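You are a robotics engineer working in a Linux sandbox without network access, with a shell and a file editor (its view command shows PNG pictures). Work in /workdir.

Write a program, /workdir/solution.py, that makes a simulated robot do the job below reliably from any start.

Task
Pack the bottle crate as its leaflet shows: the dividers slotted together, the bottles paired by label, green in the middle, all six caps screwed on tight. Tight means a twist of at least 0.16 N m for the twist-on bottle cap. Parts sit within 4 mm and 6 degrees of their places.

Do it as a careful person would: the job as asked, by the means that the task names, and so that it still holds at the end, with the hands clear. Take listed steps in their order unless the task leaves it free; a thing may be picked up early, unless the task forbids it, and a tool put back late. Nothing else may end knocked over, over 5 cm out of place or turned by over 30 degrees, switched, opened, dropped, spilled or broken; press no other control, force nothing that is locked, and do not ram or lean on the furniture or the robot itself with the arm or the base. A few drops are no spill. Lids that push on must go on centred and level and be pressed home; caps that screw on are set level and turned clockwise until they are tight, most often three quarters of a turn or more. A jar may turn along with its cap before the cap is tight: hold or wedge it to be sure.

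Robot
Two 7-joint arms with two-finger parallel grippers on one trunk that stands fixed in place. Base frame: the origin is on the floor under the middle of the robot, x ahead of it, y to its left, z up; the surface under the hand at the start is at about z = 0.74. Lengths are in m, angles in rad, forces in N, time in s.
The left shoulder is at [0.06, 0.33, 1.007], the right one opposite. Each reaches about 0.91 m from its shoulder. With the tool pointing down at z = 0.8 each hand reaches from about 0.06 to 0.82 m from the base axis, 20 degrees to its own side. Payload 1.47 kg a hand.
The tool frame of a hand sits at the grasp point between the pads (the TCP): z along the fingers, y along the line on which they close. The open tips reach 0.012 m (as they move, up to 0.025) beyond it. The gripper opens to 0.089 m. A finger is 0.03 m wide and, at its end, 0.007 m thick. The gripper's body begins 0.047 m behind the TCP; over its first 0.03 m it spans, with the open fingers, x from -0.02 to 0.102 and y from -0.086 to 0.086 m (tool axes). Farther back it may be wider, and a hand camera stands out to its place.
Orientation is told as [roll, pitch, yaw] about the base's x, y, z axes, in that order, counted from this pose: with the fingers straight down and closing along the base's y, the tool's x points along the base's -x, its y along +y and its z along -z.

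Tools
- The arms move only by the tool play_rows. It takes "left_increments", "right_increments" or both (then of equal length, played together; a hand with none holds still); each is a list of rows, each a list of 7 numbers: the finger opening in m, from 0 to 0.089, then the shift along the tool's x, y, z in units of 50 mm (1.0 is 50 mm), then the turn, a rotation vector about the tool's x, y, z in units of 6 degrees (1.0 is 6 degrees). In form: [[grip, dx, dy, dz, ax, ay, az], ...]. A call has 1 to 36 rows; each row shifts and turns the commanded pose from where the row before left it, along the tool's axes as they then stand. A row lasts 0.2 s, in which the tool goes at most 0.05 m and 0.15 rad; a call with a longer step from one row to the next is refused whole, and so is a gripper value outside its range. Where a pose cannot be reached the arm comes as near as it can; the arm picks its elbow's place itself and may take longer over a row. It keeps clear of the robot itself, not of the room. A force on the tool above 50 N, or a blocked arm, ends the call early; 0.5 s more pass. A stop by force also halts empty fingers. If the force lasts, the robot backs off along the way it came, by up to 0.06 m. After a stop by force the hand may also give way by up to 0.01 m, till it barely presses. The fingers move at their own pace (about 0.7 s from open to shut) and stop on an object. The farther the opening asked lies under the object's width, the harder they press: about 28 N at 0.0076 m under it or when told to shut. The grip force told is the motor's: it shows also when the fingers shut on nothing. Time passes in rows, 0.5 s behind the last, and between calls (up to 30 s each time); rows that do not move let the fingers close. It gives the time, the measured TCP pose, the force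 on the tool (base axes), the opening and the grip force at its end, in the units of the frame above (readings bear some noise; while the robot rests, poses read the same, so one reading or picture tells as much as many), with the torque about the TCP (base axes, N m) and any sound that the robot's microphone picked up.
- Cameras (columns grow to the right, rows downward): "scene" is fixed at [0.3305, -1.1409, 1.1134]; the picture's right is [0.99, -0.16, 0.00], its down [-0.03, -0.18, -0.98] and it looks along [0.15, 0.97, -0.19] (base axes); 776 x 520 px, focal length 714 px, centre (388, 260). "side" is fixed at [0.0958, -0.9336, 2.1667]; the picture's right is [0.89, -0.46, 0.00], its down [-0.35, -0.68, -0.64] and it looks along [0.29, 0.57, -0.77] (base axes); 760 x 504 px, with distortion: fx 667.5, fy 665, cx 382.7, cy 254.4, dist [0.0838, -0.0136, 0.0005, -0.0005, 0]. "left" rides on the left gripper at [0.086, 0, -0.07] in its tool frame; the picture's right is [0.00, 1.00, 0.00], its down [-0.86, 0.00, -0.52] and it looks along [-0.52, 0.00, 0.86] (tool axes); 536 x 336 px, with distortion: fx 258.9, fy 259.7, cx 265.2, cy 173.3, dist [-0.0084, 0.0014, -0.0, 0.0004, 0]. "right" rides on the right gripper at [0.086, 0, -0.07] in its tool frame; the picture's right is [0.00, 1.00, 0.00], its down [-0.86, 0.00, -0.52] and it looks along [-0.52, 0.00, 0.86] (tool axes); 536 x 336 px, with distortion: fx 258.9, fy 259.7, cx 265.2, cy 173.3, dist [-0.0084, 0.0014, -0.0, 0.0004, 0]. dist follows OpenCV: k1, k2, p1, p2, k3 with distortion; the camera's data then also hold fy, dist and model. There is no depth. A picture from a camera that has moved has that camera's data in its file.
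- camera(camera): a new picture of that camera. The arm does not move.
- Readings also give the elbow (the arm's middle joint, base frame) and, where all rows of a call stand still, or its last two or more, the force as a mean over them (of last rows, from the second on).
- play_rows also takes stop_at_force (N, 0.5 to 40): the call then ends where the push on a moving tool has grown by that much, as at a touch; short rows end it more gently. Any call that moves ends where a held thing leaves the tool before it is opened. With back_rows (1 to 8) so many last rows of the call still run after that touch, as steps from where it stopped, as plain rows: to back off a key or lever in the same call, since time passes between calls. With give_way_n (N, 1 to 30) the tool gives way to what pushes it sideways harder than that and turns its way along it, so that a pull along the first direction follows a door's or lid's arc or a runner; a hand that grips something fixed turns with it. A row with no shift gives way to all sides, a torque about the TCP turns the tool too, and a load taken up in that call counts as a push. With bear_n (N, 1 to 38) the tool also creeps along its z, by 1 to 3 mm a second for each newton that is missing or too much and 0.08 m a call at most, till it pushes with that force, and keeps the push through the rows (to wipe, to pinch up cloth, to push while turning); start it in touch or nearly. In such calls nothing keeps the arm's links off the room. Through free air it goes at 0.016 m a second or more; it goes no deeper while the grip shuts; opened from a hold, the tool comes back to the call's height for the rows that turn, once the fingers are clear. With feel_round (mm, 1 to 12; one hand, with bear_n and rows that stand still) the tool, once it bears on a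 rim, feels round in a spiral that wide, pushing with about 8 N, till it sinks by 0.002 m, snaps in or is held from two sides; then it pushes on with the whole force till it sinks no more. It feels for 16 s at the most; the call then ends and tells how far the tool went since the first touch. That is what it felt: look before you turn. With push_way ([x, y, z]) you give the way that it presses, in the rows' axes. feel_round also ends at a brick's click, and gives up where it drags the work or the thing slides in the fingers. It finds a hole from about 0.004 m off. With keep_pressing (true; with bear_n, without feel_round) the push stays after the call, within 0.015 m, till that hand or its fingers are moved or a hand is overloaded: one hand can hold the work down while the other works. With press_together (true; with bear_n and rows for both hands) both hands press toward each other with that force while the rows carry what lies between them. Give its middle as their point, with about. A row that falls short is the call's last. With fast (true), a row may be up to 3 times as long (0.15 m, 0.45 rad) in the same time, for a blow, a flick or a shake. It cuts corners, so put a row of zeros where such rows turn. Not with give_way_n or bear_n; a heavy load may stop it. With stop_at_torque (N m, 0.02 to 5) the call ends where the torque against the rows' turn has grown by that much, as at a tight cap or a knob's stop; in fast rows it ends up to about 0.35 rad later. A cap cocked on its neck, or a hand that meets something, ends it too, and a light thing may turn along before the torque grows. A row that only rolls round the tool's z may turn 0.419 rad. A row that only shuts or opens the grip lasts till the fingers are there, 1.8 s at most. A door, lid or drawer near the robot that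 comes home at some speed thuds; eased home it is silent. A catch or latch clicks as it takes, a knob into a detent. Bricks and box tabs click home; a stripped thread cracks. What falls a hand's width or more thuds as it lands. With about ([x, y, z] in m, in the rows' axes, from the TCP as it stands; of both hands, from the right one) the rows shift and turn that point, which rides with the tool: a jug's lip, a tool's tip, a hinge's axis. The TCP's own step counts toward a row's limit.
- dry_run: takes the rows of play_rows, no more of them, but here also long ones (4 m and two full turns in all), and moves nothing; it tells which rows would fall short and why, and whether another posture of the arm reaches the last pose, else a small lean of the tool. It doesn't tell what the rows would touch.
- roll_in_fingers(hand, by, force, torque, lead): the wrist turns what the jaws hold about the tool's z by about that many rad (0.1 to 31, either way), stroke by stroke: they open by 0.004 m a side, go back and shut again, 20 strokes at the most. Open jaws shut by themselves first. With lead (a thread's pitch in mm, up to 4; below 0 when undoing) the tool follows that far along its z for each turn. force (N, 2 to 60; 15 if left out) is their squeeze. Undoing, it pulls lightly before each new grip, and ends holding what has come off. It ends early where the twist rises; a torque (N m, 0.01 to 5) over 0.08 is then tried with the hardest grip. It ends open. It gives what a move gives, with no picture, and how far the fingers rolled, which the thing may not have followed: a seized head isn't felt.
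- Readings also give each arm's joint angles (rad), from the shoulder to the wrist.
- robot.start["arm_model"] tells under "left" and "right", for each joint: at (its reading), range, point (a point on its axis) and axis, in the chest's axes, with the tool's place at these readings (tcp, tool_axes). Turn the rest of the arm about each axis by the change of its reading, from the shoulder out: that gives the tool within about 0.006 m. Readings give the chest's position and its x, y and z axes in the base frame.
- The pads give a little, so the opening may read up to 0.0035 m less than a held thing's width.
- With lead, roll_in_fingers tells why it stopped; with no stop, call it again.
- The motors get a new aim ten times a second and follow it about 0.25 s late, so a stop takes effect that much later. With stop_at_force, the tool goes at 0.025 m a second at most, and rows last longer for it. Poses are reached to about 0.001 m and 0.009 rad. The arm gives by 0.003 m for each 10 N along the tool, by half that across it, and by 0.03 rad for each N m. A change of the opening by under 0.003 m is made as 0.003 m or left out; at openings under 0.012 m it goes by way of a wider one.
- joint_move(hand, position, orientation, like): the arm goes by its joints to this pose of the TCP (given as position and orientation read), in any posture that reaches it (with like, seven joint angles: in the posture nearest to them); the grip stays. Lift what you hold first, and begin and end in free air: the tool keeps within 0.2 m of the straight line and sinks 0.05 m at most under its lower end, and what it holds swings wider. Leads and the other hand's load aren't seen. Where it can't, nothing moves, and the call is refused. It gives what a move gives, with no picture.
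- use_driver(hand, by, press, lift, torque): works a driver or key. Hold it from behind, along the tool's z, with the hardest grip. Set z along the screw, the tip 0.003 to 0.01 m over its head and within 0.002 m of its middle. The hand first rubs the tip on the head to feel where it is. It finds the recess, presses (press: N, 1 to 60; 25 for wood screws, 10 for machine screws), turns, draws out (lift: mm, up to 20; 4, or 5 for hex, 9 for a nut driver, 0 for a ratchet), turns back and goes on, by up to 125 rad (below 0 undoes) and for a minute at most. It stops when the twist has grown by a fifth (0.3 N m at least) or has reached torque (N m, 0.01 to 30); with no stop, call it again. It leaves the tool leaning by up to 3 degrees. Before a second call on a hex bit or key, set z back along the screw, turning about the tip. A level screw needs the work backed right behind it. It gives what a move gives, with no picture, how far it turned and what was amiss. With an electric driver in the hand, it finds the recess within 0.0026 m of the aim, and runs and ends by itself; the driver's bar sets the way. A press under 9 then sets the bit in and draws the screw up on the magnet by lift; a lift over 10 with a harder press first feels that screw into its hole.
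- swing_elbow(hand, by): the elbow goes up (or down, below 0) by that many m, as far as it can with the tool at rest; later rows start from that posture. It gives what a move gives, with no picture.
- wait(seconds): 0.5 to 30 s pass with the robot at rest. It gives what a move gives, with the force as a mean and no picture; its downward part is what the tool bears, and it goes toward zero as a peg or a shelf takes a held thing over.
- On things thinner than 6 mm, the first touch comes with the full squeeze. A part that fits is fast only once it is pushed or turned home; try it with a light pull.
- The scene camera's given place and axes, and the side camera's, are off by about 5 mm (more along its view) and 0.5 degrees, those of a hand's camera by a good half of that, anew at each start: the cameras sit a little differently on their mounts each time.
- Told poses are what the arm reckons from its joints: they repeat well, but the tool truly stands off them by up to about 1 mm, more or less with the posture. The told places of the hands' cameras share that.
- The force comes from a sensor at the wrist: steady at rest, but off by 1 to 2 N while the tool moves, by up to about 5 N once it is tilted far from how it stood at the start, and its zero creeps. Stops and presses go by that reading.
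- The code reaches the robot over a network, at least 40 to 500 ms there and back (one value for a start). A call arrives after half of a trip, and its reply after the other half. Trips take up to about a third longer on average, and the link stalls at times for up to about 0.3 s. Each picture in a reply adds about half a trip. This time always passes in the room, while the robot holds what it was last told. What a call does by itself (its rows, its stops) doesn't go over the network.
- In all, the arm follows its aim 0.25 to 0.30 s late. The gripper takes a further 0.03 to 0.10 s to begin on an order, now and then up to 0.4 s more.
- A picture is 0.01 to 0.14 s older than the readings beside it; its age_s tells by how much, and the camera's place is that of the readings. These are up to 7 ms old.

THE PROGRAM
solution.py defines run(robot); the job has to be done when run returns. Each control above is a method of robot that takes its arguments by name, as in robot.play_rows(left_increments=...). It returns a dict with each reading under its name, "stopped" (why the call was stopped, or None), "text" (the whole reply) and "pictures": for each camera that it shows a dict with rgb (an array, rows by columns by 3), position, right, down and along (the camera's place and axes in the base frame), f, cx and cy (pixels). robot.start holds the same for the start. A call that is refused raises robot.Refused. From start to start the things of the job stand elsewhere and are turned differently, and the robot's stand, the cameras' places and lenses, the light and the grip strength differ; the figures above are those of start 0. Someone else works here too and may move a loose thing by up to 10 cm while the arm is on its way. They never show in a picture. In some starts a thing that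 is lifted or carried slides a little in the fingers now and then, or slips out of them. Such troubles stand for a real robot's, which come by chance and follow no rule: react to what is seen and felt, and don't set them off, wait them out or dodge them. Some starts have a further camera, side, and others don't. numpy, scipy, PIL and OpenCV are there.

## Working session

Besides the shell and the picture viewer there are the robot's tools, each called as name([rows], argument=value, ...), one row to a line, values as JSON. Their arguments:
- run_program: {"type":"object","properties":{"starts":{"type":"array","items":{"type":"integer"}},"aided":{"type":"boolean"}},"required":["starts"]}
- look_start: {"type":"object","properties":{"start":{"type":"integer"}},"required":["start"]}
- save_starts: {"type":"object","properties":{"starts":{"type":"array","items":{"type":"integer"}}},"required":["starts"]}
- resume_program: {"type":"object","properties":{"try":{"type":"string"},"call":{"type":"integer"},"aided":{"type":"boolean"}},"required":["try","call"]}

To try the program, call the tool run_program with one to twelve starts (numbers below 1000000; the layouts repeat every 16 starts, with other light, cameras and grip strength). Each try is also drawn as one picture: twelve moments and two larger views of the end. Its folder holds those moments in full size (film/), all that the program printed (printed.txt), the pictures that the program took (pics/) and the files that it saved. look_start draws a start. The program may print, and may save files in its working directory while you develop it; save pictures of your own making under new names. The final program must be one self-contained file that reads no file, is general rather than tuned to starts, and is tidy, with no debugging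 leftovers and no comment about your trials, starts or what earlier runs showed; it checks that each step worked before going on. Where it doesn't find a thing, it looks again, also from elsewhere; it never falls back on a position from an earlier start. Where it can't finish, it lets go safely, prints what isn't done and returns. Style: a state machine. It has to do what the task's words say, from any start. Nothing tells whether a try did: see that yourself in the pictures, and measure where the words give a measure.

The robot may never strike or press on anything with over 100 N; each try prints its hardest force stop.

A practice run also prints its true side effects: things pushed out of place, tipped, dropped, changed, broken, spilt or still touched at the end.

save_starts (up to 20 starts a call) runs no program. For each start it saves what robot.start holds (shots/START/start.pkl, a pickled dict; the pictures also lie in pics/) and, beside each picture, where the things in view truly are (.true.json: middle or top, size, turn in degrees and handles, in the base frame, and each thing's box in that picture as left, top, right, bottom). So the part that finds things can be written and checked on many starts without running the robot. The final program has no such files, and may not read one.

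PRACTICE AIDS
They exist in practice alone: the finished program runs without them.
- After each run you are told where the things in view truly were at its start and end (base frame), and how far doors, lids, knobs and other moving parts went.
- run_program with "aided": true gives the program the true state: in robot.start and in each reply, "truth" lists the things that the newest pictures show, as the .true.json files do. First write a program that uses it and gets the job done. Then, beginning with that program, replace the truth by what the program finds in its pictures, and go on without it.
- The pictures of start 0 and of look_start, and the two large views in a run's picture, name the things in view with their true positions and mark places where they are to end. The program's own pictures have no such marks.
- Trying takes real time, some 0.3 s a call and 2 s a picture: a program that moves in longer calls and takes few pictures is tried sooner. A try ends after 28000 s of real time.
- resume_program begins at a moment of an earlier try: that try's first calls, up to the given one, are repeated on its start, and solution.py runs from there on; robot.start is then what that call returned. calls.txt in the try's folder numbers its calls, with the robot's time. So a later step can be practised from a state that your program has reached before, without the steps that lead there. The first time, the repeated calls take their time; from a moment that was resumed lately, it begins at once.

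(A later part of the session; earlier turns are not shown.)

run_program(starts=[5000,5001,5002,5003,5004,5005,5006,5007,5008,5009,5010,5011])

```text
start 5000: the program ran to its end; ended at 1011 s after 614 calls; force stops 0; side effects: none; picture: runs/035_start5000/film.png
truly, at the start (base frame, m): bottle crate middle [0.681, 0.025, 0.777], turned -139.0 degrees; long divider middle [0.781, -0.214, 0.779], turned -74.0 degrees; short divider middle [0.701, -0.237, 0.779], turned -74.0 degrees; short divider middle [0.741, -0.225, 0.779], turned -74.0 degrees; ripe mango bottle middle [0.712, 0.229, 0.814], turned 148.0 degrees; ripe mango bottle middle [0.503, 0.42, 0.814], turned 120.0 degrees; green mango bottle middle [0.622, 0.329, 0.814], turned -27.0 degrees; green mango bottle middle [0.664, 0.429, 0.814], turned -12.0 degrees; mango milk bottle middle [0.813, 0.367, 0.814], turned -64.0 degrees; mango milk bottle middle [0.576, 0.238, 0.814], turned 74.0 degrees; twist-on bottle cap middle [0.487, -0.066, 0.748], turned -99.0 degrees; twist-on bottle cap middle [0.593, -0.278, 0.748], turned -73.0 degrees; twist-on bottle cap middle [0.511, -0.309, 0.748], turned 90.0 degrees; twist-on bottle cap middle [0.515, -0.133, 0.748], turned 37.0 degrees; twist-on bottle cap middle [0.589, -0.195, 0.748], turned -93.0 degrees; twist-on bottle cap middle [0.654, -0.344, 0.748], turned 109.0 degrees
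truly, at the end (base frame, m): bottle crate middle [0.573, 0.001, 0.777], turned -180.0 degrees; long divider middle [0.573, 0.001, 0.779], turned 0.0 degrees; short divider middle [0.543, 0.0, 0.779], turned 90.0 degrees; short divider middle [0.605, 0.0, 0.779], turned 90.0 degrees; ripe mango bottle middle [0.636, 0.032, 0.822], turned 56.0 degrees; ripe mango bottle middle [0.636, -0.031, 0.822], turned 88.0 degrees; green mango bottle middle [0.574, -0.03, 0.822], turned -36.0 degrees; green mango bottle middle [0.573, 0.032, 0.822], turned -39.0 degrees; mango milk bottle middle [0.511, 0.033, 0.822], turned -110.0 degrees; mango milk bottle middle [0.511, -0.031, 0.822], turned 23.0 degrees; twist-on bottle cap middle [0.574, -0.03, 0.891], turned -136.0 degrees; twist-on bottle cap middle [0.573, 0.032, 0.891], turned -92.0 degrees; twist-on bottle cap middle [0.511, -0.031, 0.891], turned 64.0 degrees; twist-on bottle cap middle [0.636, -0.031, 0.891], turned -2.0 degrees; twist-on bottle cap middle [0.636, 0.032, 0.891], turned -152.0 degrees; twist-on bottle cap middle [0.511, 0.033, 0.891], turned 116.0 degrees
TAKE_DIVIDER: stopped in row 3 (right hand): the held thing left the tool; the commanded pose is now the measured one
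START_CAP: the cap has slid in the fingers
A red bottle's cap is tight, at 0.35 N m.
A green bottle's cap is tight, at 0.28 N m.
A blue bottle's cap is tight, at 0.28 N m.
A red bottle's cap is tight, at 0.49 N m.
A green bottle's cap is tight, at 0.28 N m.
A blue bottle's cap is tight, at 0.26 N m.
The crate is packed and all six caps are tight.

start 5001: the program ran to its end; ended at 939 s after 553 calls; force stops 0; side effects: none; picture: runs/035_start5001/film.png
truly, at the start (base frame, m): bottle crate middle [0.604, 0.13, 0.777], turned 53.0 degrees; long divider middle [0.714, -0.149, 0.779], turned -107.0 degrees; short divider middle [0.633, -0.125, 0.779], turned -107.0 degrees; short divider middle [0.673, -0.137, 0.779], turned -107.0 degrees; ripe mango bottle middle [0.685, 0.301, 0.814], turned 173.0 degrees; ripe mango bottle middle [0.588, 0.463, 0.814], turned -70.0 degrees; green mango bottle middle [0.48, 0.398, 0.814], turned -2.0 degrees; green mango bottle middle [0.72, 0.498, 0.814], turned 134.0 degrees; mango milk bottle middle [0.774, 0.416, 0.814], turned 87.0 degrees; mango milk bottle middle [0.596, 0.316, 0.814], turned -17.0 degrees; twist-on bottle cap middle [0.401, 0.154, 0.748], turned -14.0 degrees; twist-on bottle cap middle [0.402, -0.122, 0.748], turned -76.0 degrees; twist-on bottle cap middle [0.442, -0.206, 0.748], turned -83.0 degrees; twist-on bottle cap middle [0.55, -0.075, 0.748], turned -91.0 degrees; twist-on bottle cap middle [0.4, -0.043, 0.748], turned -179.0 degrees; twist-on bottle cap middle [0.485, -0.072, 0.748], turned -124.0 degrees
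truly, at the end (base frame, m): bottle crate middle [0.503, 0.091, 0.777], turned 0.0 degrees; long divider middle [0.503, 0.092, 0.779], turned -180.0 degrees; short divider middle [0.472, 0.092, 0.779], turned -90.0 degrees; short divider middle [0.534, 0.092, 0.779], turned -89.0 degrees; ripe mango bottle middle [0.566, 0.123, 0.822], turned 101.0 degrees; ripe mango bottle middle [0.566, 0.062, 0.822], turned -116.0 degrees; green mango bottle middle [0.504, 0.061, 0.822], turned -31.0 degrees; green mango bottle middle [0.503, 0.124, 0.822], turned 119.0 degrees; mango milk bottle middle [0.441, 0.122, 0.822], turned 68.0 degrees; mango milk bottle middle [0.44, 0.06, 0.822], turned -56.0 degrees; twist-on bottle cap middle [0.44, 0.06, 0.891], turned -38.0 degrees; twist-on bottle cap middle [0.503, 0.124, 0.891], turned -94.0 degrees; twist-on bottle cap middle [0.441, 0.122, 0.891], turned -96.0 degrees; twist-on bottle cap middle [0.504, 0.061, 0.891], turned -109.0 degrees; twist-on bottle cap middle [0.566, 0.123, 0.891], turned 168.0 degrees; twist-on bottle cap middle [0.566, 0.062, 0.891], turned 153.0 degrees
A red bottle's cap is tight, at 0.33 N m.
A green bottle's cap is tight, at 0.33 N m.
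A blue bottle's cap is tight, at 0.35 N m.
A red bottle's cap is tight, at 0.36 N m.
A green bottle's cap is tight, at 0.33 N m.
A blue bottle's cap is tight, at 0.35 N m.
The crate is packed and all six caps are tight.

start 5002: the program ran to its end; ended at 1111 s after 607 calls; force stops 0; side effects: none; picture: runs/035_start5002/film.png
truly, at the start (base frame, m): bottle crate middle [0.636, 0.145, 0.777], turned -87.0 degrees; long divider middle [0.717, -0.119, 0.779], turned -78.0 degrees; short divider middle [0.635, -0.136, 0.779], turned -78.0 degrees; short divider middle [0.676, -0.128, 0.779], turned -78.0 degrees; ripe mango bottle middle [0.749, 0.301, 0.814], turned -109.0 degrees; ripe mango bottle middle [0.512, 0.494, 0.814], turned 84.0 degrees; green mango bottle middle [0.659, 0.417, 0.814], turned -25.0 degrees; green mango bottle middle [0.825, 0.541, 0.814], turned -171.0 degrees; mango milk bottle middle [0.799, 0.401, 0.814], turned -178.0 degrees; mango milk bottle middle [0.588, 0.303, 0.814], turned 38.0 degrees; twist-on bottle cap middle [0.511, 0.036, 0.748], turned -128.0 degrees; twist-on bottle cap middle [0.46, -0.094, 0.748], turned -116.0 degrees; twist-on bottle cap middle [0.454, -0.182, 0.748], turned 137.0 degrees; twist-on bottle cap middle [0.553, -0.029, 0.748], turned -93.0 degrees; twist-on bottle cap middle [0.552, -0.1, 0.748], turned -126.0 degrees; twist-on bottle cap middle [0.532, -0.188, 0.748], turned 164.0 degrees
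truly, at the end (base frame, m): bottle crate middle [0.542, 0.045, 0.777], turned 0.0 degrees; long divider middle [0.542, 0.045, 0.779], turned 180.0 degrees; short divider middle [0.512, 0.045, 0.779], turned -91.0 degrees; short divider middle [0.573, 0.045, 0.779], turned -90.0 degrees; ripe mango bottle middle [0.604, 0.077, 0.822], turned 153.0 degrees; ripe mango bottle middle [0.605, 0.014, 0.822], turned 61.0 degrees; green mango bottle middle [0.542, 0.013, 0.822], turned -37.0 degrees; green mango bottle middle [0.542, 0.076, 0.822], turned 156.0 degrees; mango milk bottle middle [0.479, 0.077, 0.822], turned 142.0 degrees; mango milk bottle middle [0.479, 0.014, 0.822], turned -20.0 degrees; twist-on bottle cap middle [0.542, 0.076, 0.891], turned 3.0 degrees; twist-on bottle cap middle [0.604, 0.077, 0.891], turned -138.0 degrees; twist-on bottle cap middle [0.479, 0.077, 0.891], turned 118.0 degrees; twist-on bottle cap middle [0.542, 0.013, 0.891], turned -117.0 degrees; twist-on bottle cap middle [0.605, 0.014, 0.891], turned 115.0 degrees; twist-on bottle cap middle [0.479, 0.014, 0.891], turned 121.0 degrees
A red bottle's cap is tight, at 0.39 N m.
A green bottle's cap is tight, at 0.29 N m.
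A blue bottle's cap is tight, at 0.31 N m.
A red bottle's cap is tight, at 0.32 N m.
A green bottle's cap is tight, at 0.28 N m.
A blue bottle's cap is tight, at 0.27 N m.
The crate is packed and all six caps are tight.

start 5003: the program ran to its end; ended at 994 s after 630 calls; force stops 0; side effects: none; picture: runs/035_start5003/film.png
truly, at the start (base frame, m): bottle crate middle [0.636, 0.135, 0.777], turned 2.0 degrees; long divider middle [0.737, -0.147, 0.779], turned -98.0 degrees; short divider middle [0.653, -0.135, 0.779], turned -98.0 degrees; short divider middle [0.695, -0.141, 0.779], turned -98.0 degrees; ripe mango bottle middle [0.676, 0.271, 0.814], turned 175.0 degrees; ripe mango bottle middle [0.545, 0.497, 0.814], turned -47.0 degrees; green mango bottle middle [0.581, 0.41, 0.814], turned -9.0 degrees; green mango bottle middle [0.739, 0.49, 0.814], turned 175.0 degrees; mango milk bottle middle [0.688, 0.388, 0.814], turned 163.0 degrees; mango milk bottle middle [0.584, 0.267, 0.814], turned 93.0 degrees; twist-on bottle cap middle [0.471, 0.057, 0.748], turned -41.0 degrees; twist-on bottle cap middle [0.476, -0.131, 0.748], turned 154.0 degrees; twist-on bottle cap middle [0.451, -0.202, 0.748], turned -133.0 degrees; twist-on bottle cap middle [0.619, -0.028, 0.748], turned 164.0 degrees; twist-on bottle cap middle [0.551, 0.006, 0.748], turned -44.0 degrees; twist-on bottle cap middle [0.576, -0.204, 0.748], turned 26.0 degrees
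truly, at the end (base frame, m): bottle crate middle [0.541, 0.047, 0.777], turned -1.0 degrees; long divider middle [0.541, 0.047, 0.779], turned 179.0 degrees; short divider middle [0.51, 0.048, 0.779], turned -91.0 degrees; short divider middle [0.573, 0.046, 0.779], turned -91.0 degrees; ripe mango bottle middle [0.606, 0.079, 0.822], turned 91.0 degrees; ripe mango bottle middle [0.603, 0.013, 0.822], turned -77.0 degrees; green mango bottle middle [0.541, 0.015, 0.822], turned -20.0 degrees; green mango bottle middle [0.544, 0.079, 0.822], turned 151.0 degrees; mango milk bottle middle [0.48, 0.078, 0.822], turned 142.0 degrees; mango milk bottle middle [0.478, 0.015, 0.822], turned 56.0 degrees; twist-on bottle cap middle [0.544, 0.079, 0.891], turned -109.0 degrees; twist-on bottle cap middle [0.541, 0.015, 0.891], turned 144.0 degrees; twist-on bottle cap middle [0.48, 0.078, 0.891], turned -146.0 degrees; twist-on bottle cap middle [0.606, 0.079, 0.891], turned -69.0 degrees; twist-on bottle cap middle [0.603, 0.013, 0.891], turned 7.0 degrees; twist-on bottle cap middle [0.478, 0.015, 0.891], turned -38.0 degrees
SET_CRATE: the fingers closed to 0.0000 m, which is no crate
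A red bottle's cap is tight, at 0.26 N m.
A green bottle's cap is tight, at 0.35 N m.
A blue bottle's cap is tight, at 0.29 N m.
A red bottle's cap is tight, at 0.27 N m.
A green bottle's cap is tight, at 0.36 N m.
A blue bottle's cap is tight, at 0.31 N m.
The crate is packed and all six caps are tight.

start 5004: the program ran to its end; ended at 892 s after 543 calls; force stops 0; side effects: none; picture: runs/035_start5004/film.png
truly, at the start (base frame, m): bottle crate middle [0.612, -0.054, 0.777], turned 165.0 degrees; long divider middle [0.757, -0.302, 0.779], turned -78.0 degrees; short divider middle [0.675, -0.32, 0.779], turned -78.0 degrees; short divider middle [0.716, -0.311, 0.779], turned -78.0 degrees; ripe mango bottle middle [0.784, 0.137, 0.814], turned 120.0 degrees; ripe mango bottle middle [0.557, 0.345, 0.814], turned -6.0 degrees; green mango bottle middle [0.517, 0.195, 0.814], turned 3.0 degrees; green mango bottle middle [0.649, 0.288, 0.814], turned -10.0 degrees; mango milk bottle middle [0.789, 0.236, 0.814], turned -127.0 degrees; mango milk bottle middle [0.633, 0.12, 0.814], turned -47.0 degrees; twist-on bottle cap middle [0.525, -0.185, 0.748], turned -90.0 degrees; twist-on bottle cap middle [0.501, -0.252, 0.748], turned -9.0 degrees; twist-on bottle cap middle [0.504, -0.35, 0.748], turned 61.0 degrees; twist-on bottle cap middle [0.601, -0.184, 0.748], turned -87.0 degrees; twist-on bottle cap middle [0.608, -0.248, 0.748], turned -91.0 degrees; twist-on bottle cap middle [0.57, -0.34, 0.748], turned -11.0 degrees
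truly, at the end (base frame, m): bottle crate middle [0.571, -0.001, 0.777], turned -180.0 degrees; long divider middle [0.571, -0.001, 0.779], turned 0.0 degrees; short divider middle [0.54, -0.001, 0.779], turned 90.0 degrees; short divider middle [0.602, -0.001, 0.779], turned 90.0 degrees; ripe mango bottle middle [0.633, 0.029, 0.822], turned 17.0 degrees; ripe mango bottle middle [0.634, -0.032, 0.822], turned -45.0 degrees; green mango bottle middle [0.571, -0.032, 0.822], turned 15.0 degrees; green mango bottle middle [0.572, 0.031, 0.822], turned -24.0 degrees; mango milk bottle middle [0.508, 0.031, 0.822], turned -159.0 degrees; mango milk bottle middle [0.509, -0.033, 0.822], turned -72.0 degrees; twist-on bottle cap middle [0.633, 0.029, 0.891], turned -96.0 degrees; twist-on bottle cap middle [0.572, 0.031, 0.891], turned -26.0 degrees; twist-on bottle cap middle [0.508, 0.031, 0.891], turned 38.0 degrees; twist-on bottle cap middle [0.634, -0.032, 0.891], turned -95.0 degrees; twist-on bottle cap middle [0.571, -0.032, 0.891], turned -137.0 degrees; twist-on bottle cap middle [0.509, -0.033, 0.891], turned -81.0 degrees
A red bottle's cap is tight, at 0.30 N m.
A green bottle's cap is tight, at 0.26 N m.
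A blue bottle's cap is tight, at 0.29 N m.
A red bottle's cap is tight, at 0.28 N m.
A green bottle's cap is tight, at 0.29 N m.
A blue bottle's cap is tight, at 0.26 N m.
The crate is packed and all six caps are tight.

start 5005: the program ran to its end; ended at 847 s after 515 calls; force stops 0; side effects: none; picture: runs/035_start5005/film.png
truly, at the start (base frame, m): bottle crate middle [0.624, -0.105, 0.777], turned 170.0 degrees; long divider middle [0.693, -0.306, 0.779], turned -98.0 degrees; short divider middle [0.61, -0.294, 0.779], turned -98.0 degrees; short divider middle [0.651, -0.3, 0.779], turned -98.0 degrees; ripe mango bottle middle [0.606, 0.107, 0.814], turned -6.0 degrees; ripe mango bottle middle [0.469, 0.315, 0.814], turned 56.0 degrees; green mango bottle middle [0.412, 0.185, 0.814], turned -8.0 degrees; green mango bottle middle [0.833, 0.212, 0.814], turned -142.0 degrees; mango milk bottle middle [0.583, 0.205, 0.814], turned 105.0 degrees; mango milk bottle middle [0.484, 0.067, 0.814], turned 14.0 degrees; twist-on bottle cap middle [0.45, -0.097, 0.748], turned 81.0 degrees; twist-on bottle cap middle [0.458, -0.31, 0.748], turned -124.0 degrees; twist-on bottle cap middle [0.426, -0.39, 0.748], turned -46.0 degrees; twist-on bottle cap middle [0.422, -0.206, 0.748], turned 144.0 degrees; twist-on bottle cap middle [0.543, -0.277, 0.748], turned -85.0 degrees; twist-on bottle cap middle [0.526, -0.358, 0.748], turned -10.0 degrees
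truly, at the end (base frame, m): bottle crate middle [0.541, -0.043, 0.777], turned -180.0 degrees; long divider middle [0.541, -0.043, 0.779], turned -180.0 degrees; short divider middle [0.51, -0.042, 0.779], turned 90.0 degrees; short divider middle [0.573, -0.042, 0.779], turned -90.0 degrees; ripe mango bottle middle [0.604, -0.01, 0.822], turned -66.0 degrees; ripe mango bottle middle [0.605, -0.073, 0.822], turned 16.0 degrees; green mango bottle middle [0.542, -0.075, 0.822], turned -14.0 degrees; green mango bottle middle [0.541, -0.012, 0.822], turned -157.0 degrees; mango milk bottle middle [0.479, -0.013, 0.822], turned 74.0 degrees; mango milk bottle middle [0.478, -0.074, 0.822], turned -37.0 degrees; twist-on bottle cap middle [0.605, -0.073, 0.891], turned 132.0 degrees; twist-on bottle cap middle [0.541, -0.012, 0.891], turned -143.0 degrees; twist-on bottle cap middle [0.479, -0.013, 0.891], turned -60.0 degrees; twist-on bottle cap middle [0.604, -0.01, 0.891], turned 132.0 degrees; twist-on bottle cap middle [0.542, -0.075, 0.891], turned -161.0 degrees; twist-on bottle cap middle [0.478, -0.074, 0.891], turned -150.0 degrees
A red bottle's cap is tight, at 0.41 N m.
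A green bottle's cap is tight, at 0.26 N m.
A blue bottle's cap is tight, at 0.29 N m.
A red bottle's cap is tight, at 0.27 N m.
A green bottle's cap is tight, at 0.28 N m.
A blue bottle's cap is tight, at 0.26 N m.
The crate is packed and all six caps are tight.

start 5006: the program ran to its end; ended at 859 s after 521 calls; force stops 0; side effects: none; picture: runs/035_start5006/film.png
truly, at the start (base frame, m): bottle crate middle [0.515, 0.071, 0.777], turned -86.0 degrees; long divider middle [0.719, -0.21, 0.779], turned -62.0 degrees; short divider middle [0.645, -0.249, 0.779], turned -62.0 degrees; short divider middle [0.682, -0.229, 0.779], turned -62.0 degrees; ripe mango bottle middle [0.666, 0.168, 0.814], turned 179.0 degrees; ripe mango bottle middle [0.455, 0.421, 0.814], turned -12.0 degrees; green mango bottle middle [0.425, 0.285, 0.814], turned 111.0 degrees; green mango bottle middle [0.546, 0.385, 0.814], turned -114.0 degrees; mango milk bottle middle [0.63, 0.271, 0.814], turned 161.0 degrees; mango milk bottle middle [0.365, 0.135, 0.814], turned -97.0 degrees; twist-on bottle cap middle [0.369, -0.083, 0.748], turned 46.0 degrees; twist-on bottle cap middle [0.392, -0.159, 0.748], turned 176.0 degrees; twist-on bottle cap middle [0.359, -0.291, 0.748], turned 59.0 degrees; twist-on bottle cap middle [0.36, -0.012, 0.748], turned -118.0 degrees; twist-on bottle cap middle [0.52, -0.197, 0.748], turned -105.0 degrees; twist-on bottle cap middle [0.502, -0.322, 0.748], turned 100.0 degrees
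truly, at the end (base frame, m): bottle crate middle [0.519, 0.073, 0.777], turned 0.0 degrees; long divider middle [0.519, 0.073, 0.779], turned 0.0 degrees; short divider middle [0.487, 0.073, 0.779], turned 90.0 degrees; short divider middle [0.549, 0.073, 0.779], turned 90.0 degrees; ripe mango bottle middle [0.582, 0.104, 0.822], turned 114.0 degrees; ripe mango bottle middle [0.582, 0.043, 0.822], turned -58.0 degrees; green mango bottle middle [0.519, 0.043, 0.822], turned 116.0 degrees; green mango bottle middle [0.518, 0.104, 0.822], turned -134.0 degrees; mango milk bottle middle [0.457, 0.104, 0.822], turned 147.0 degrees; mango milk bottle middle [0.456, 0.042, 0.822], turned -82.0 degrees; twist-on bottle cap middle [0.582, 0.104, 0.891], turned 19.0 degrees; twist-on bottle cap middle [0.519, 0.043, 0.891], turned 154.0 degrees; twist-on bottle cap middle [0.457, 0.104, 0.891], turned 41.0 degrees; twist-on bottle cap middle [0.582, 0.043, 0.891], turned 78.0 degrees; twist-on bottle cap middle [0.518, 0.104, 0.891], turned -127.0 degrees; twist-on bottle cap middle [0.456, 0.042, 0.891], turned 83.0 degrees
A red bottle's cap is tight, at 0.42 N m.
A green bottle's cap is tight, at 0.36 N m.
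A blue bottle's cap is tight, at 0.37 N m.
A red bottle's cap is tight, at 0.30 N m.
A green bottle's cap is tight, at 0.28 N m.
A blue bottle's cap is tight, at 0.29 N m.
The crate is packed and all six caps are tight.

start 5007: the program ran to its end; ended at 1174 s after 601 calls; force stops 0; side effects: none; picture: runs/035_start5007/film.png
truly, at the start (base frame, m): bottle crate middle [0.625, 0.095, 0.777], turned -90.0 degrees; long divider middle [0.748, -0.178, 0.779], turned -90.0 degrees; short divider middle [0.664, -0.179, 0.779], turned -90.0 degrees; short divider middle [0.706, -0.178, 0.779], turned -90.0 degrees; ripe mango bottle middle [0.738, 0.276, 0.814], turned -45.0 degrees; ripe mango bottle middle [0.542, 0.457, 0.814], turned -75.0 degrees; green mango bottle middle [0.496, 0.354, 0.814], turned -174.0 degrees; green mango bottle middle [0.892, 0.452, 0.814], turned 1.0 degrees; mango milk bottle middle [0.635, 0.424, 0.814], turned -171.0 degrees; mango milk bottle middle [0.536, 0.254, 0.814], turned -53.0 degrees; twist-on bottle cap middle [0.47, 0.049, 0.748], turned -160.0 degrees; twist-on bottle cap middle [0.503, -0.127, 0.748], turned -91.0 degrees; twist-on bottle cap middle [0.449, -0.218, 0.748], turned 165.0 degrees; twist-on bottle cap middle [0.511, -0.026, 0.748], turned 68.0 degrees; twist-on bottle cap middle [0.605, -0.097, 0.748], turned 0.0 degrees; twist-on bottle cap middle [0.579, -0.162, 0.748], turned -79.0 degrees
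truly, at the end (base frame, m): bottle crate middle [0.535, 0.045, 0.777], turned 180.0 degrees; long divider middle [0.535, 0.046, 0.779], turned 180.0 degrees; short divider middle [0.504, 0.046, 0.779], turned -90.0 degrees; short divider middle [0.565, 0.046, 0.779], turned -90.0 degrees; ripe mango bottle middle [0.598, 0.075, 0.822], turned -125.0 degrees; ripe mango bottle middle [0.596, 0.015, 0.822], turned -106.0 degrees; green mango bottle middle [0.535, 0.013, 0.822], turned 178.0 degrees; green mango bottle middle [0.535, 0.078, 0.822], turned -44.0 degrees; mango milk bottle middle [0.473, 0.077, 0.822], turned 164.0 degrees; mango milk bottle middle [0.472, 0.015, 0.822], turned -102.0 degrees; twist-on bottle cap middle [0.596, 0.015, 0.891], turned 91.0 degrees; twist-on bottle cap middle [0.535, 0.013, 0.891], turned -114.0 degrees; twist-on bottle cap middle [0.472, 0.015, 0.891], turned 142.0 degrees; twist-on bottle cap middle [0.535, 0.078, 0.891], turned 0.0 degrees; twist-on bottle cap middle [0.598, 0.075, 0.891], turned -31.0 degrees; twist-on bottle cap middle [0.473, 0.077, 0.891], turned -148.0 degrees
TAKE_CAP: the cap is not seen
A red bottle's cap is tight, at 0.34 N m.
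A green bottle's cap is tight, at 0.33 N m.
A blue bottle's cap is tight, at 0.27 N m.
A red bottle's cap is tight, at 0.34 N m.
A green bottle's cap is tight, at 0.33 N m.
A blue bottle's cap is tight, at 0.30 N m.
The crate is packed and all six caps are tight.

start 5008: the program ran to its end; ended at 930 s after 565 calls; force stops 0; side effects: none; picture: runs/035_start5008/film.png
truly, at the start (base frame, m): bottle crate middle [0.623, 0.091, 0.777], turned 93.0 degrees; long divider middle [0.755, -0.171, 0.779], turned -81.0 degrees; short divider middle [0.672, -0.184, 0.779], turned -81.0 degrees; short divider middle [0.713, -0.178, 0.779], turned -81.0 degrees; ripe mango bottle middle [0.75, 0.09, 0.814], turned -105.0 degrees; ripe mango bottle middle [0.591, 0.428, 0.814], turned 36.0 degrees; green mango bottle middle [0.497, 0.335, 0.814], turned -92.0 degrees; green mango bottle middle [0.854, 0.414, 0.814], turned 40.0 degrees; mango milk bottle middle [0.752, 0.371, 0.814], turned -166.0 degrees; mango milk bottle middle [0.625, 0.276, 0.814], turned -166.0 degrees; twist-on bottle cap middle [0.496, 0.071, 0.748], turned 113.0 degrees; twist-on bottle cap middle [0.459, -0.063, 0.748], turned 179.0 degrees; twist-on bottle cap middle [0.448, -0.202, 0.748], turned -39.0 degrees; twist-on bottle cap middle [0.559, -0.098, 0.748], turned -159.0 degrees; twist-on bottle cap middle [0.598, -0.165, 0.748], turned -94.0 degrees; twist-on bottle cap middle [0.566, -0.244, 0.748], turned -127.0 degrees
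truly, at the end (base frame, m): bottle crate middle [0.546, 0.048, 0.777], turned 163.0 degrees; long divider middle [0.546, 0.047, 0.779], turned 163.0 degrees; short divider middle [0.516, 0.057, 0.779], turned -107.0 degrees; short divider middle [0.577, 0.039, 0.779], turned -107.0 degrees; ripe mango bottle middle [0.616, 0.059, 0.822], turned -124.0 degrees; ripe mango bottle middle [0.597, 0.0, 0.822], turned -5.0 degrees; green mango bottle middle [0.537, 0.018, 0.822], turned -115.0 degrees; green mango bottle middle [0.555, 0.078, 0.822], turned 6.0 degrees; mango milk bottle middle [0.496, 0.097, 0.822], turned 159.0 degrees; mango milk bottle middle [0.477, 0.037, 0.822], turned 171.0 degrees; twist-on bottle cap middle [0.537, 0.018, 0.891], turned 0.0 degrees; twist-on bottle cap middle [0.597, 0.0, 0.891], turned 164.0 degrees; twist-on bottle cap middle [0.477, 0.037, 0.891], turned -64.0 degrees; twist-on bottle cap middle [0.616, 0.059, 0.891], turned -160.0 degrees; twist-on bottle cap middle [0.555, 0.078, 0.891], turned -178.0 degrees; twist-on bottle cap middle [0.496, 0.097, 0.891], turned -145.0 degrees
A red bottle's cap is tight, at 0.27 N m.
A green bottle's cap is tight, at 0.27 N m.
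A blue bottle's cap is tight, at 0.36 N m.
A red bottle's cap is tight, at 0.30 N m.
A green bottle's cap is tight, at 0.33 N m.
A blue bottle's cap is tight, at 0.30 N m.
The crate is packed and all six caps are tight.

start 5009: the program ran to its end; ended at 902 s after 545 calls; force stops 0; side effects: none; picture: runs/035_start5009/film.png
truly, at the start (base frame, m): bottle crate middle [0.612, 0.001, 0.777], turned -81.0 degrees; long divider middle [0.732, -0.265, 0.779], turned -90.0 degrees; short divider middle [0.648, -0.265, 0.779], turned -90.0 degrees; short divider middle [0.69, -0.265, 0.779], turned -90.0 degrees; ripe mango bottle middle [0.704, 0.169, 0.814], turned 155.0 degrees; ripe mango bottle middle [0.536, 0.355, 0.814], turned 169.0 degrees; green mango bottle middle [0.479, 0.159, 0.814], turned -1.0 degrees; green mango bottle middle [0.653, 0.351, 0.814], turned 103.0 degrees; mango milk bottle middle [0.766, 0.292, 0.814], turned 86.0 degrees; mango milk bottle middle [0.525, 0.245, 0.814], turned -121.0 degrees; twist-on bottle cap middle [0.461, -0.134, 0.748], turned -62.0 degrees; twist-on bottle cap middle [0.441, -0.256, 0.748], turned -165.0 degrees; twist-on bottle cap middle [0.482, -0.326, 0.748], turned 149.0 degrees; twist-on bottle cap middle [0.545, -0.182, 0.748], turned 24.0 degrees; twist-on bottle cap middle [0.565, -0.286, 0.748], turned -6.0 degrees; twist-on bottle cap middle [0.617, -0.374, 0.748], turned 78.0 degrees
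truly, at the end (base frame, m): bottle crate middle [0.57, 0.001, 0.777], turned 0.0 degrees; long divider middle [0.57, 0.0, 0.779], turned -180.0 degrees; short divider middle [0.539, 0.0, 0.779], turned -90.0 degrees; short divider middle [0.602, 0.001, 0.779], turned -90.0 degrees; ripe mango bottle middle [0.634, 0.032, 0.822], turned 93.0 degrees; ripe mango bottle middle [0.635, -0.03, 0.822], turned 123.0 degrees; green mango bottle middle [0.571, -0.03, 0.822], turned -20.0 degrees; green mango bottle middle [0.569, 0.031, 0.822], turned 83.0 degrees; mango milk bottle middle [0.506, 0.033, 0.822], turned 95.0 degrees; mango milk bottle middle [0.508, -0.031, 0.822], turned -122.0 degrees; twist-on bottle cap middle [0.634, 0.032, 0.891], turned 132.0 degrees; twist-on bottle cap middle [0.569, 0.031, 0.891], turned -180.0 degrees; twist-on bottle cap middle [0.508, -0.031, 0.891], turned 122.0 degrees; twist-on bottle cap middle [0.635, -0.03, 0.891], turned -83.0 degrees; twist-on bottle cap middle [0.571, -0.03, 0.891], turned -15.0 degrees; twist-on bottle cap middle [0.506, 0.033, 0.891], turned 81.0 degrees
TAKE_CAP: the cap is not seen
A red bottle's cap is tight, at 0.27 N m.
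A green bottle's cap is tight, at 0.30 N m.
A blue bottle's cap is tight, at 0.36 N m.
A red bottle's cap is tight, at 0.33 N m.
A green bottle's cap is tight, at 0.35 N m.
A blue bottle's cap is tight, at 0.26 N m.
The crate is packed and all six caps are tight.

start 5010: the program ran to its end; ended at 980 s after 567 calls; force stops 0; side effects: none; picture: runs/035_start5010/film.png
truly, at the start (base frame, m): bottle crate middle [0.696, 0.019, 0.777], turned -102.0 degrees; long divider middle [0.782, -0.215, 0.779], turned -90.0 degrees; short divider middle [0.698, -0.215, 0.779], turned -90.0 degrees; short divider middle [0.74, -0.215, 0.779], turned -90.0 degrees; ripe mango bottle middle [0.772, 0.22, 0.814], turned -172.0 degrees; ripe mango bottle middle [0.558, 0.408, 0.814], turned 172.0 degrees; green mango bottle middle [0.555, 0.326, 0.814], turned -27.0 degrees; green mango bottle middle [0.926, 0.35, 0.814], turned 45.0 degrees; mango milk bottle middle [0.681, 0.332, 0.814], turned 27.0 degrees; mango milk bottle middle [0.535, 0.192, 0.814], turned -106.0 degrees; twist-on bottle cap middle [0.477, -0.075, 0.748], turned -172.0 degrees; twist-on bottle cap middle [0.546, -0.195, 0.748], turned -68.0 degrees; twist-on bottle cap middle [0.511, -0.311, 0.748], turned -106.0 degrees; twist-on bottle cap middle [0.516, 0.06, 0.748], turned -179.0 degrees; twist-on bottle cap middle [0.634, -0.201, 0.748], turned 101.0 degrees; twist-on bottle cap middle [0.591, -0.28, 0.748], turned 45.0 degrees
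truly, at the end (base frame, m): bottle crate middle [0.569, 0.001, 0.777], turned 180.0 degrees; long divider middle [0.569, 0.002, 0.779], turned 180.0 degrees; short divider middle [0.538, 0.002, 0.779], turned -90.0 degrees; short divider middle [0.6, 0.002, 0.779], turned -90.0 degrees; ripe mango bottle middle [0.632, 0.033, 0.822], turned 121.0 degrees; ripe mango bottle middle [0.632, -0.03, 0.822], turned 124.0 degrees; green mango bottle middle [0.569, -0.029, 0.822], turned -34.0 degrees; green mango bottle middle [0.569, 0.032, 0.822], turned 31.0 degrees; mango milk bottle middle [0.505, 0.033, 0.822], turned 27.0 degrees; mango milk bottle middle [0.506, -0.029, 0.822], turned -101.0 degrees; twist-on bottle cap middle [0.632, 0.033, 0.891], turned 169.0 degrees; twist-on bottle cap middle [0.569, -0.029, 0.891], turned -100.0 degrees; twist-on bottle cap middle [0.506, -0.029, 0.891], turned -134.0 degrees; twist-on bottle cap middle [0.632, -0.03, 0.891], turned 37.0 degrees; twist-on bottle cap middle [0.505, 0.033, 0.891], turned 19.0 degrees; twist-on bottle cap middle [0.569, 0.032, 0.891], turned 39.0 degrees
TAKE_CAP: the fingers met something on their way down
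A red bottle's cap is tight, at 0.37 N m.
A green bottle's cap is tight, at 0.30 N m.
A blue bottle's cap is tight, at 0.31 N m.
A red bottle's cap is tight, at 0.27 N m.
A green bottle's cap is tight, at 0.30 N m.
A blue bottle's cap is tight, at 0.31 N m.
The crate is packed and all six caps are tight.

start 5011: the program ran to its end; ended at 1027 s after 585 calls; force stops 0; side effects: none; picture: runs/035_start5011/film.png
truly, at the start (base frame, m): bottle crate middle [0.644, 0.041, 0.777], turned -90.0 degrees; long divider middle [0.76, -0.207, 0.779], turned -89.0 degrees; short divider middle [0.676, -0.208, 0.779], turned -89.0 degrees; short divider middle [0.718, -0.207, 0.779], turned -89.0 degrees; ripe mango bottle middle [0.744, 0.216, 0.814], turned 110.0 degrees; ripe mango bottle middle [0.473, 0.275, 0.814], turned 150.0 degrees; green mango bottle middle [0.566, 0.324, 0.814], turned -46.0 degrees; green mango bottle middle [0.751, 0.406, 0.814], turned -44.0 degrees; mango milk bottle middle [0.635, 0.211, 0.814], turned 38.0 degrees; mango milk bottle middle [0.451, 0.095, 0.814], turned -179.0 degrees; twist-on bottle cap middle [0.479, -0.151, 0.748], turned -145.0 degrees; twist-on bottle cap middle [0.454, -0.233, 0.748], turned 71.0 degrees; twist-on bottle cap middle [0.453, -0.303, 0.748], turned -53.0 degrees; twist-on bottle cap middle [0.601, -0.121, 0.748], turned -142.0 degrees; twist-on bottle cap middle [0.6, -0.189, 0.748], turned -86.0 degrees; twist-on bottle cap middle [0.592, -0.266, 0.748], turned 106.0 degrees
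truly, at the end (base frame, m): bottle crate middle [0.559, 0.014, 0.777], turned 0.0 degrees; long divider middle [0.558, 0.014, 0.779], turned 180.0 degrees; short divider middle [0.527, 0.015, 0.779], turned -90.0 degrees; short divider middle [0.589, 0.014, 0.779], turned -90.0 degrees; ripe mango bottle middle [0.621, 0.046, 0.822], turned 56.0 degrees; ripe mango bottle middle [0.621, -0.017, 0.822], turned 104.0 degrees; green mango bottle middle [0.558, -0.018, 0.822], turned -48.0 degrees; green mango bottle middle [0.56, 0.048, 0.822], turned -64.0 degrees; mango milk bottle middle [0.496, 0.045, 0.822], turned 7.0 degrees; mango milk bottle middle [0.495, -0.017, 0.822], turned 155.0 degrees; twist-on bottle cap middle [0.621, 0.046, 0.891], turned -163.0 degrees; twist-on bottle cap middle [0.56, 0.048, 0.891], turned 55.0 degrees; twist-on bottle cap middle [0.496, 0.045, 0.891], turned -78.0 degrees; twist-on bottle cap middle [0.621, -0.017, 0.891], turned -169.0 degrees; twist-on bottle cap middle [0.558, -0.018, 0.891], turned -166.0 degrees; twist-on bottle cap middle [0.495, -0.017, 0.891], turned 56.0 degrees
PLACE_BOTTLE: stopped in row 4 (left hand): the held thing left the tool; the commanded pose is now the measured one
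A red bottle's cap is tight, at 0.29 N m.
A green bottle's cap is tight, at 0.27 N m.
A blue bottle's cap is tight, at 0.30 N m.
A red bottle's cap is tight, at 0.29 N m.
A green bottle's cap is tight, at 0.35 N m.
A blue bottle's cap is tight, at 0.28 N m.
The crate is packed and all six caps are tight.
```

```bash
cd /workdir && wc -l solution.py && cmp solution.py bak3/solution.py && echo same && python3 -c "import ast,sys; ast.parse(open('solution.py').read()); print('parses')" && grep -nE "open\(|truth|imwrite|pickle|np\.save|np\.load|start [0-9]|trial|debug|TODO" solution.py | head -20; ls runs | tail -14; ls runs/035_start5003
```

```text
1970 solution.py
same
parses
034_start3
034_start5
035_start5000
035_start5001
035_start5002
035_start5003
035_start5004
035_start5005
035_start5006
035_start5007
035_start5008
035_start5009
035_start5010
035_start5011
calls.txt
film
film.png
pics
printed.txt
solution.py
```

```bash
cd /workdir && python3 - <<'E'
import ast,re
src=open('solution.py').read()
t=ast.parse(src)
names=[]
for n in ast.walk(t):
    if isinstance(n,(ast.FunctionDef,ast.ClassDef)): names.append(n.name)
for n in t.body:
    if isinstance(n,ast.Assign):
        for x in n.targets:
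            for y in ast.walk(x):
                if isinstance(y,ast.Name): names.append(y.id)
    if isinstance(n,(ast.Import,ast.ImportFrom)):
        for a in n.names: names.append((a.asname or a.name).split('.')[0])
for nm in sorted(set(names)):
    if len(re.findall(r'\b'+re.escape(nm)+r'\b',src))<2: print('once:',nm)
E
sed -n 1,110p solution.py
```

```text
once: decide
once: examine_divider
once: fit_divider
once: inspect
once: pick_divider_up
once: place_bottle
once: recover
once: set_crate
once: slide_divider
once: start_cap
once: take_bottle
once: take_cap
once: take_divider
once: tighten_cap
once: turn_cap_over
"""Pack a bottle crate as its leaflet shows: dividers, red, green and blue pair, caps.

The empty crate is set lengthwise where both hands reach every cell.  The right hand fits
the dividers and the caps, the left hand the bottles.  Each cap is tightened from above
while the other hand holds its bottle from the side.  All places come from the hand cameras.
"""
from collections import Counter
from contextlib import suppress
from dataclasses import dataclass, field, replace
from enum import Enum, IntEnum, auto
from itertools import product

import cv2
import numpy as np
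from scipy.spatial.transform import Rotation

# The things, in m and N.
TABLE = 0.74
CRATE_HALF = np.array([0.101, 0.0695])
WALL = 0.008
FLOOR = TABLE + WALL
RIM = TABLE + 0.075
CELL = 0.063
DIVIDERS = {"long divider": 0.184, "short divider": 0.121}
DIVIDER_H, DIVIDER_T = 0.062, 0.003
UPRIGHT = np.cos(0.25)
RACK_HALF = np.array([0.062, 0.06])
RACK_PITCH, RACK_POSTS = 0.042, 0.047
RACK_SLOTS = {1: "long divider", 0: "short divider", -1: "short divider"}
BOTTLE_R, NECK_R, MOUTH_R, LIP = 0.027, 0.0165, 0.0152, 0.0025
LABEL_H = (0.016, 0.091)
BOTTLE_H, NECK_H, BODY_H = 0.148, 0.123, 0.094
CAP_R, CAP_H = 0.02, 0.016
CAP_BASE = FLOOR + 0.1355

# The leaflet's plan, in the crate's frame and in the leaflet's order.
SEATS = [(0.0, 0.0, 0.0), (CELL / 2, 0.0, np.pi / 2), (-CELL / 2, 0.0, np.pi / 2)]
LABELS = {1: "red", 0: "green", -1: "blue"}
CELLS = [(column, row) for column in LABELS for row in (-1, 1)]

# The robot.
OPEN = 0.089
WRIST_REACH, WRIST_BACK, WRIST_ASIDE = 0.638, 0.247, 0.076
WRIST_ROLL, EASY_ROLL = 2.82, 1.7
CAMERA_TILT = 0.545
REST_POSTURE = [-0.2, 0.1, 0.0, 1.65, 0.0, 1.45, -0.9]
SIDE_POSTURE = [-0.4, 0.3, 0.0, 2.0, 1.3, 1.8, -2.4]
TRAVEL_Z = 0.95
SINK_STEP = 0.016
MARGIN = 0.004
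TOOL_DOWN = np.diag([-1.0, 1.0, -1.0])
TIGHT_TWIST = 0.26


class Trouble(Exception):
    """A step did not work as it should."""


# ------------------------------------------------------------------ geometry

def heading(angle):
    return np.array([np.cos(angle), np.sin(angle)])


def wrap(angle, period=2 * np.pi):
    return (angle + period / 2) % period - period / 2


def dist(a, b):
    return float(np.hypot(a[0] - b[0], a[1] - b[1]))


def placed(place, points):
    """Base coordinates of points (2D or 3D) given in the frame of place = (x, y, yaw)."""
    out = np.array(points, float)
    c, s = heading(place[2])
    out[..., :2] = out[..., :2] @ np.array([[c, s], [-s, c]]) + place[:2]
    return out


def within(place, points):
    """The reverse of placed."""
    out = np.array(points, float)
    c, s = heading(place[2])
    out[..., :2] = (out[..., :2] - place[:2]) @ np.array([[c, -s], [s, c]])
    return out


def raised(pose, height):
    return np.add(pose, [0, 0, height, 0, 0])


def backed(pose, distance):
    """The pose shifted level toward its yaw, which is where the hand leans with a pitch above 0."""
    return np.add(pose, [*(distance * heading(pose[3])), 0, 0, 0])


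def lattice(*axes):
    return np.stack(np.meshgrid(*axes, indexing="ij"), -1).reshape(-1, len(axes))


def tool_axes(yaw, pitch, roll=0.0):
    return Rotation.from_euler("xyz", [roll, pitch, yaw]).as_matrix() @ TOOL_DOWN


def block(place, half, top):
    """A solid that stands on the table: x, y, yaw, half sizes, corner radius, top."""
    return (*place, *half, 0.0, top)
```

```bash
cd /workdir && grep -n "getattr" solution.py; tail -40 solution.py; for d in runs/035_start*; do echo "== $d"; cmp $d/solution.py solution.py; cat $d/printed.txt | cut -c1-160; done
```

```text
1181:                state = getattr(self, state.name.lower())()
        raise Trouble("a bottle does not stay in the middle of its cell")

    def clear_hands(self):
        """Let go of all that is not being carried, and take both hands up and away."""
        for arm in sorted(self.arms, key=lambda a: a.pose[4]):
            if arm.load and not has(arm, arm.load):
                arm.load = None
            if has(arm, "crate"):
                arm.move(arm.at(z=CRATE_GRIP_Z - 0.002), step=0.005, touch=6)
            if arm.opening == 0 and not arm.load:
                arm.jaws(min(arm.reading("grip_width") + 0.012, OPEN))
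            if arm.sideways():
                draw_back(arm)
            arm.park()

    def recover(self):
        world = self.world
        self.clear_hands()
        if self.divider_astray():
            world.fitted += self.divider_seated()
            world.note_divider(None)
        return State.SURVEY

    def finish(self, done):
        for step in (self.clear_hands, self.put_down, self.clear_hands):
            try:
                step()
            except (Trouble, self.robot.Refused) as trouble:
                print(f"While clearing the hands: {trouble}")
        if done:
            print("The crate is packed and all six caps are tight.")
            return
        stages = self.world.stage.values()
        print(f"Not done: {len(SEATS) - self.world.fitted} dividers to fit, "
              f"{sum(s < Stage.BOTTLE for s in stages)} bottles to place, "
              f"{sum(s < Stage.TIGHT for s in stages)} caps to screw tight, and the last check.")


def run(robot):
    Job(robot).run()
== runs/035_start5000
TAKE_DIVIDER: stopped in row 3 (right hand): the held thing left the tool; the commanded pose is now the measured one
START_CAP: the cap has slid in the fingers
A red bottle's cap is tight, at 0.35 N m.
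A green bottle's cap is tight, at 0.28 N m.
A blue bottle's cap is tight, at 0.28 N m.
A red bottle's cap is tight, at 0.49 N m.
A green bottle's cap is tight, at 0.28 N m.
A blue bottle's cap is tight, at 0.26 N m.
The crate is packed and all six caps are tight.
== runs/035_start5001
A red bottle's cap is tight, at 0.33 N m.
A green bottle's cap is tight, at 0.33 N m.
A blue bottle's cap is tight, at 0.35 N m.
A red bottle's cap is tight, at 0.36 N m.
A green bottle's cap is tight, at 0.33 N m.
A blue bottle's cap is tight, at 0.35 N m.
The crate is packed and all six caps are tight.
== runs/035_start5002
A red bottle's cap is tight, at 0.39 N m.
A green bottle's cap is tight, at 0.29 N m.
A blue bottle's cap is tight, at 0.31 N m.
A red bottle's cap is tight, at 0.32 N m.
A green bottle's cap is tight, at 0.28 N m.
A blue bottle's cap is tight, at 0.27 N m.
The crate is packed and all six caps are tight.
== runs/035_start5003
SET_CRATE: the fingers closed to 0.0000 m, which is no crate
A red bottle's cap is tight, at 0.26 N m.
A green bottle's cap is tight, at 0.35 N m.
A blue bottle's cap is tight, at 0.29 N m.
A red bottle's cap is tight, at 0.27 N m.
A green bottle's cap is tight, at 0.36 N m.
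A blue bottle's cap is tight, at 0.31 N m.
The crate is packed and all six caps are tight.
== runs/035_start5004
A red bottle's cap is tight, at 0.30 N m.
A green bottle's cap is tight, at 0.26 N m.
A blue bottle's cap is tight, at 0.29 N m.
A red bottle's cap is tight, at 0.28 N m.
A green bottle's cap is tight, at 0.29 N m.
A blue bottle's cap is tight, at 0.26 N m.
The crate is packed and all six caps are tight.
== runs/035_start5005
A red bottle's cap is tight, at 0.41 N m.
A green bottle's cap is tight, at 0.26 N m.
A blue bottle's cap is tight, at 0.29 N m.
A red bottle's cap is tight, at 0.27 N m.
A green bottle's cap is tight, at 0.28 N m.
A blue bottle's cap is tight, at 0.26 N m.
The crate is packed and all six caps are tight.
== runs/035_start5006
A red bottle's cap is tight, at 0.42 N m.
A green bottle's cap is tight, at 0.36 N m.
A blue bottle's cap is tight, at 0.37 N m.
A red bottle's cap is tight, at 0.30 N m.
A green bottle's cap is tight, at 0.28 N m.
A blue bottle's cap is tight, at 0.29 N m.
The crate is packed and all six caps are tight.
== runs/035_start5007
TAKE_CAP: the cap is not seen
A red bottle's cap is tight, at 0.34 N m.
A green bottle's cap is tight, at 0.33 N m.
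A blue bottle's cap is tight, at 0.27 N m.
A red bottle's cap is tight, at 0.34 N m.
A green bottle's cap is tight, at 0.33 N m.
A blue bottle's cap is tight, at 0.30 N m.
The crate is packed and all six caps are tight.
== runs/035_start5008
A red bottle's cap is tight, at 0.27 N m.
A green bottle's cap is tight, at 0.27 N m.
A blue bottle's cap is tight, at 0.36 N m.
A red bottle's cap is tight, at 0.30 N m.
A green bottle's cap is tight, at 0.33 N m.
A blue bottle's cap is tight, at 0.30 N m.
The crate is packed and all six caps are tight.
== runs/035_start5009
TAKE_CAP: the cap is not seen
A red bottle's cap is tight, at 0.27 N m.
A green bottle's cap is tight, at 0.30 N m.
A blue bottle's cap is tight, at 0.36 N m.
A red bottle's cap is tight, at 0.33 N m.
A green bottle's cap is tight, at 0.35 N m.
A blue bottle's cap is tight, at 0.26 N m.
The crate is packed and all six caps are tight.
== runs/035_start5010
TAKE_CAP: the fingers met something on their way down
A red bottle's cap is tight, at 0.37 N m.
A green bottle's cap is tight, at 0.30 N m.
A blue bottle's cap is tight, at 0.31 N m.
A red bottle's cap is tight, at 0.27 N m.
A green bottle's cap is tight, at 0.30 N m.
A blue bottle's cap is tight, at 0.31 N m.
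The crate is packed and all six caps are tight.
== runs/035_start5011
PLACE_BOTTLE: stopped in row 4 (left hand): the held thing left the tool; the commanded pose is now the measured one
A red bottle's cap is tight, at 0.29 N m.
A green bottle's cap is tight, at 0.27 N m.
A blue bottle's cap is tight, at 0.30 N m.
A red bottle's cap is tight, at 0.29 N m.
A green bottle's cap is tight, at 0.35 N m.
A blue bottle's cap is tight, at 0.28 N m.
The crate is packed and all six caps are tight.
```

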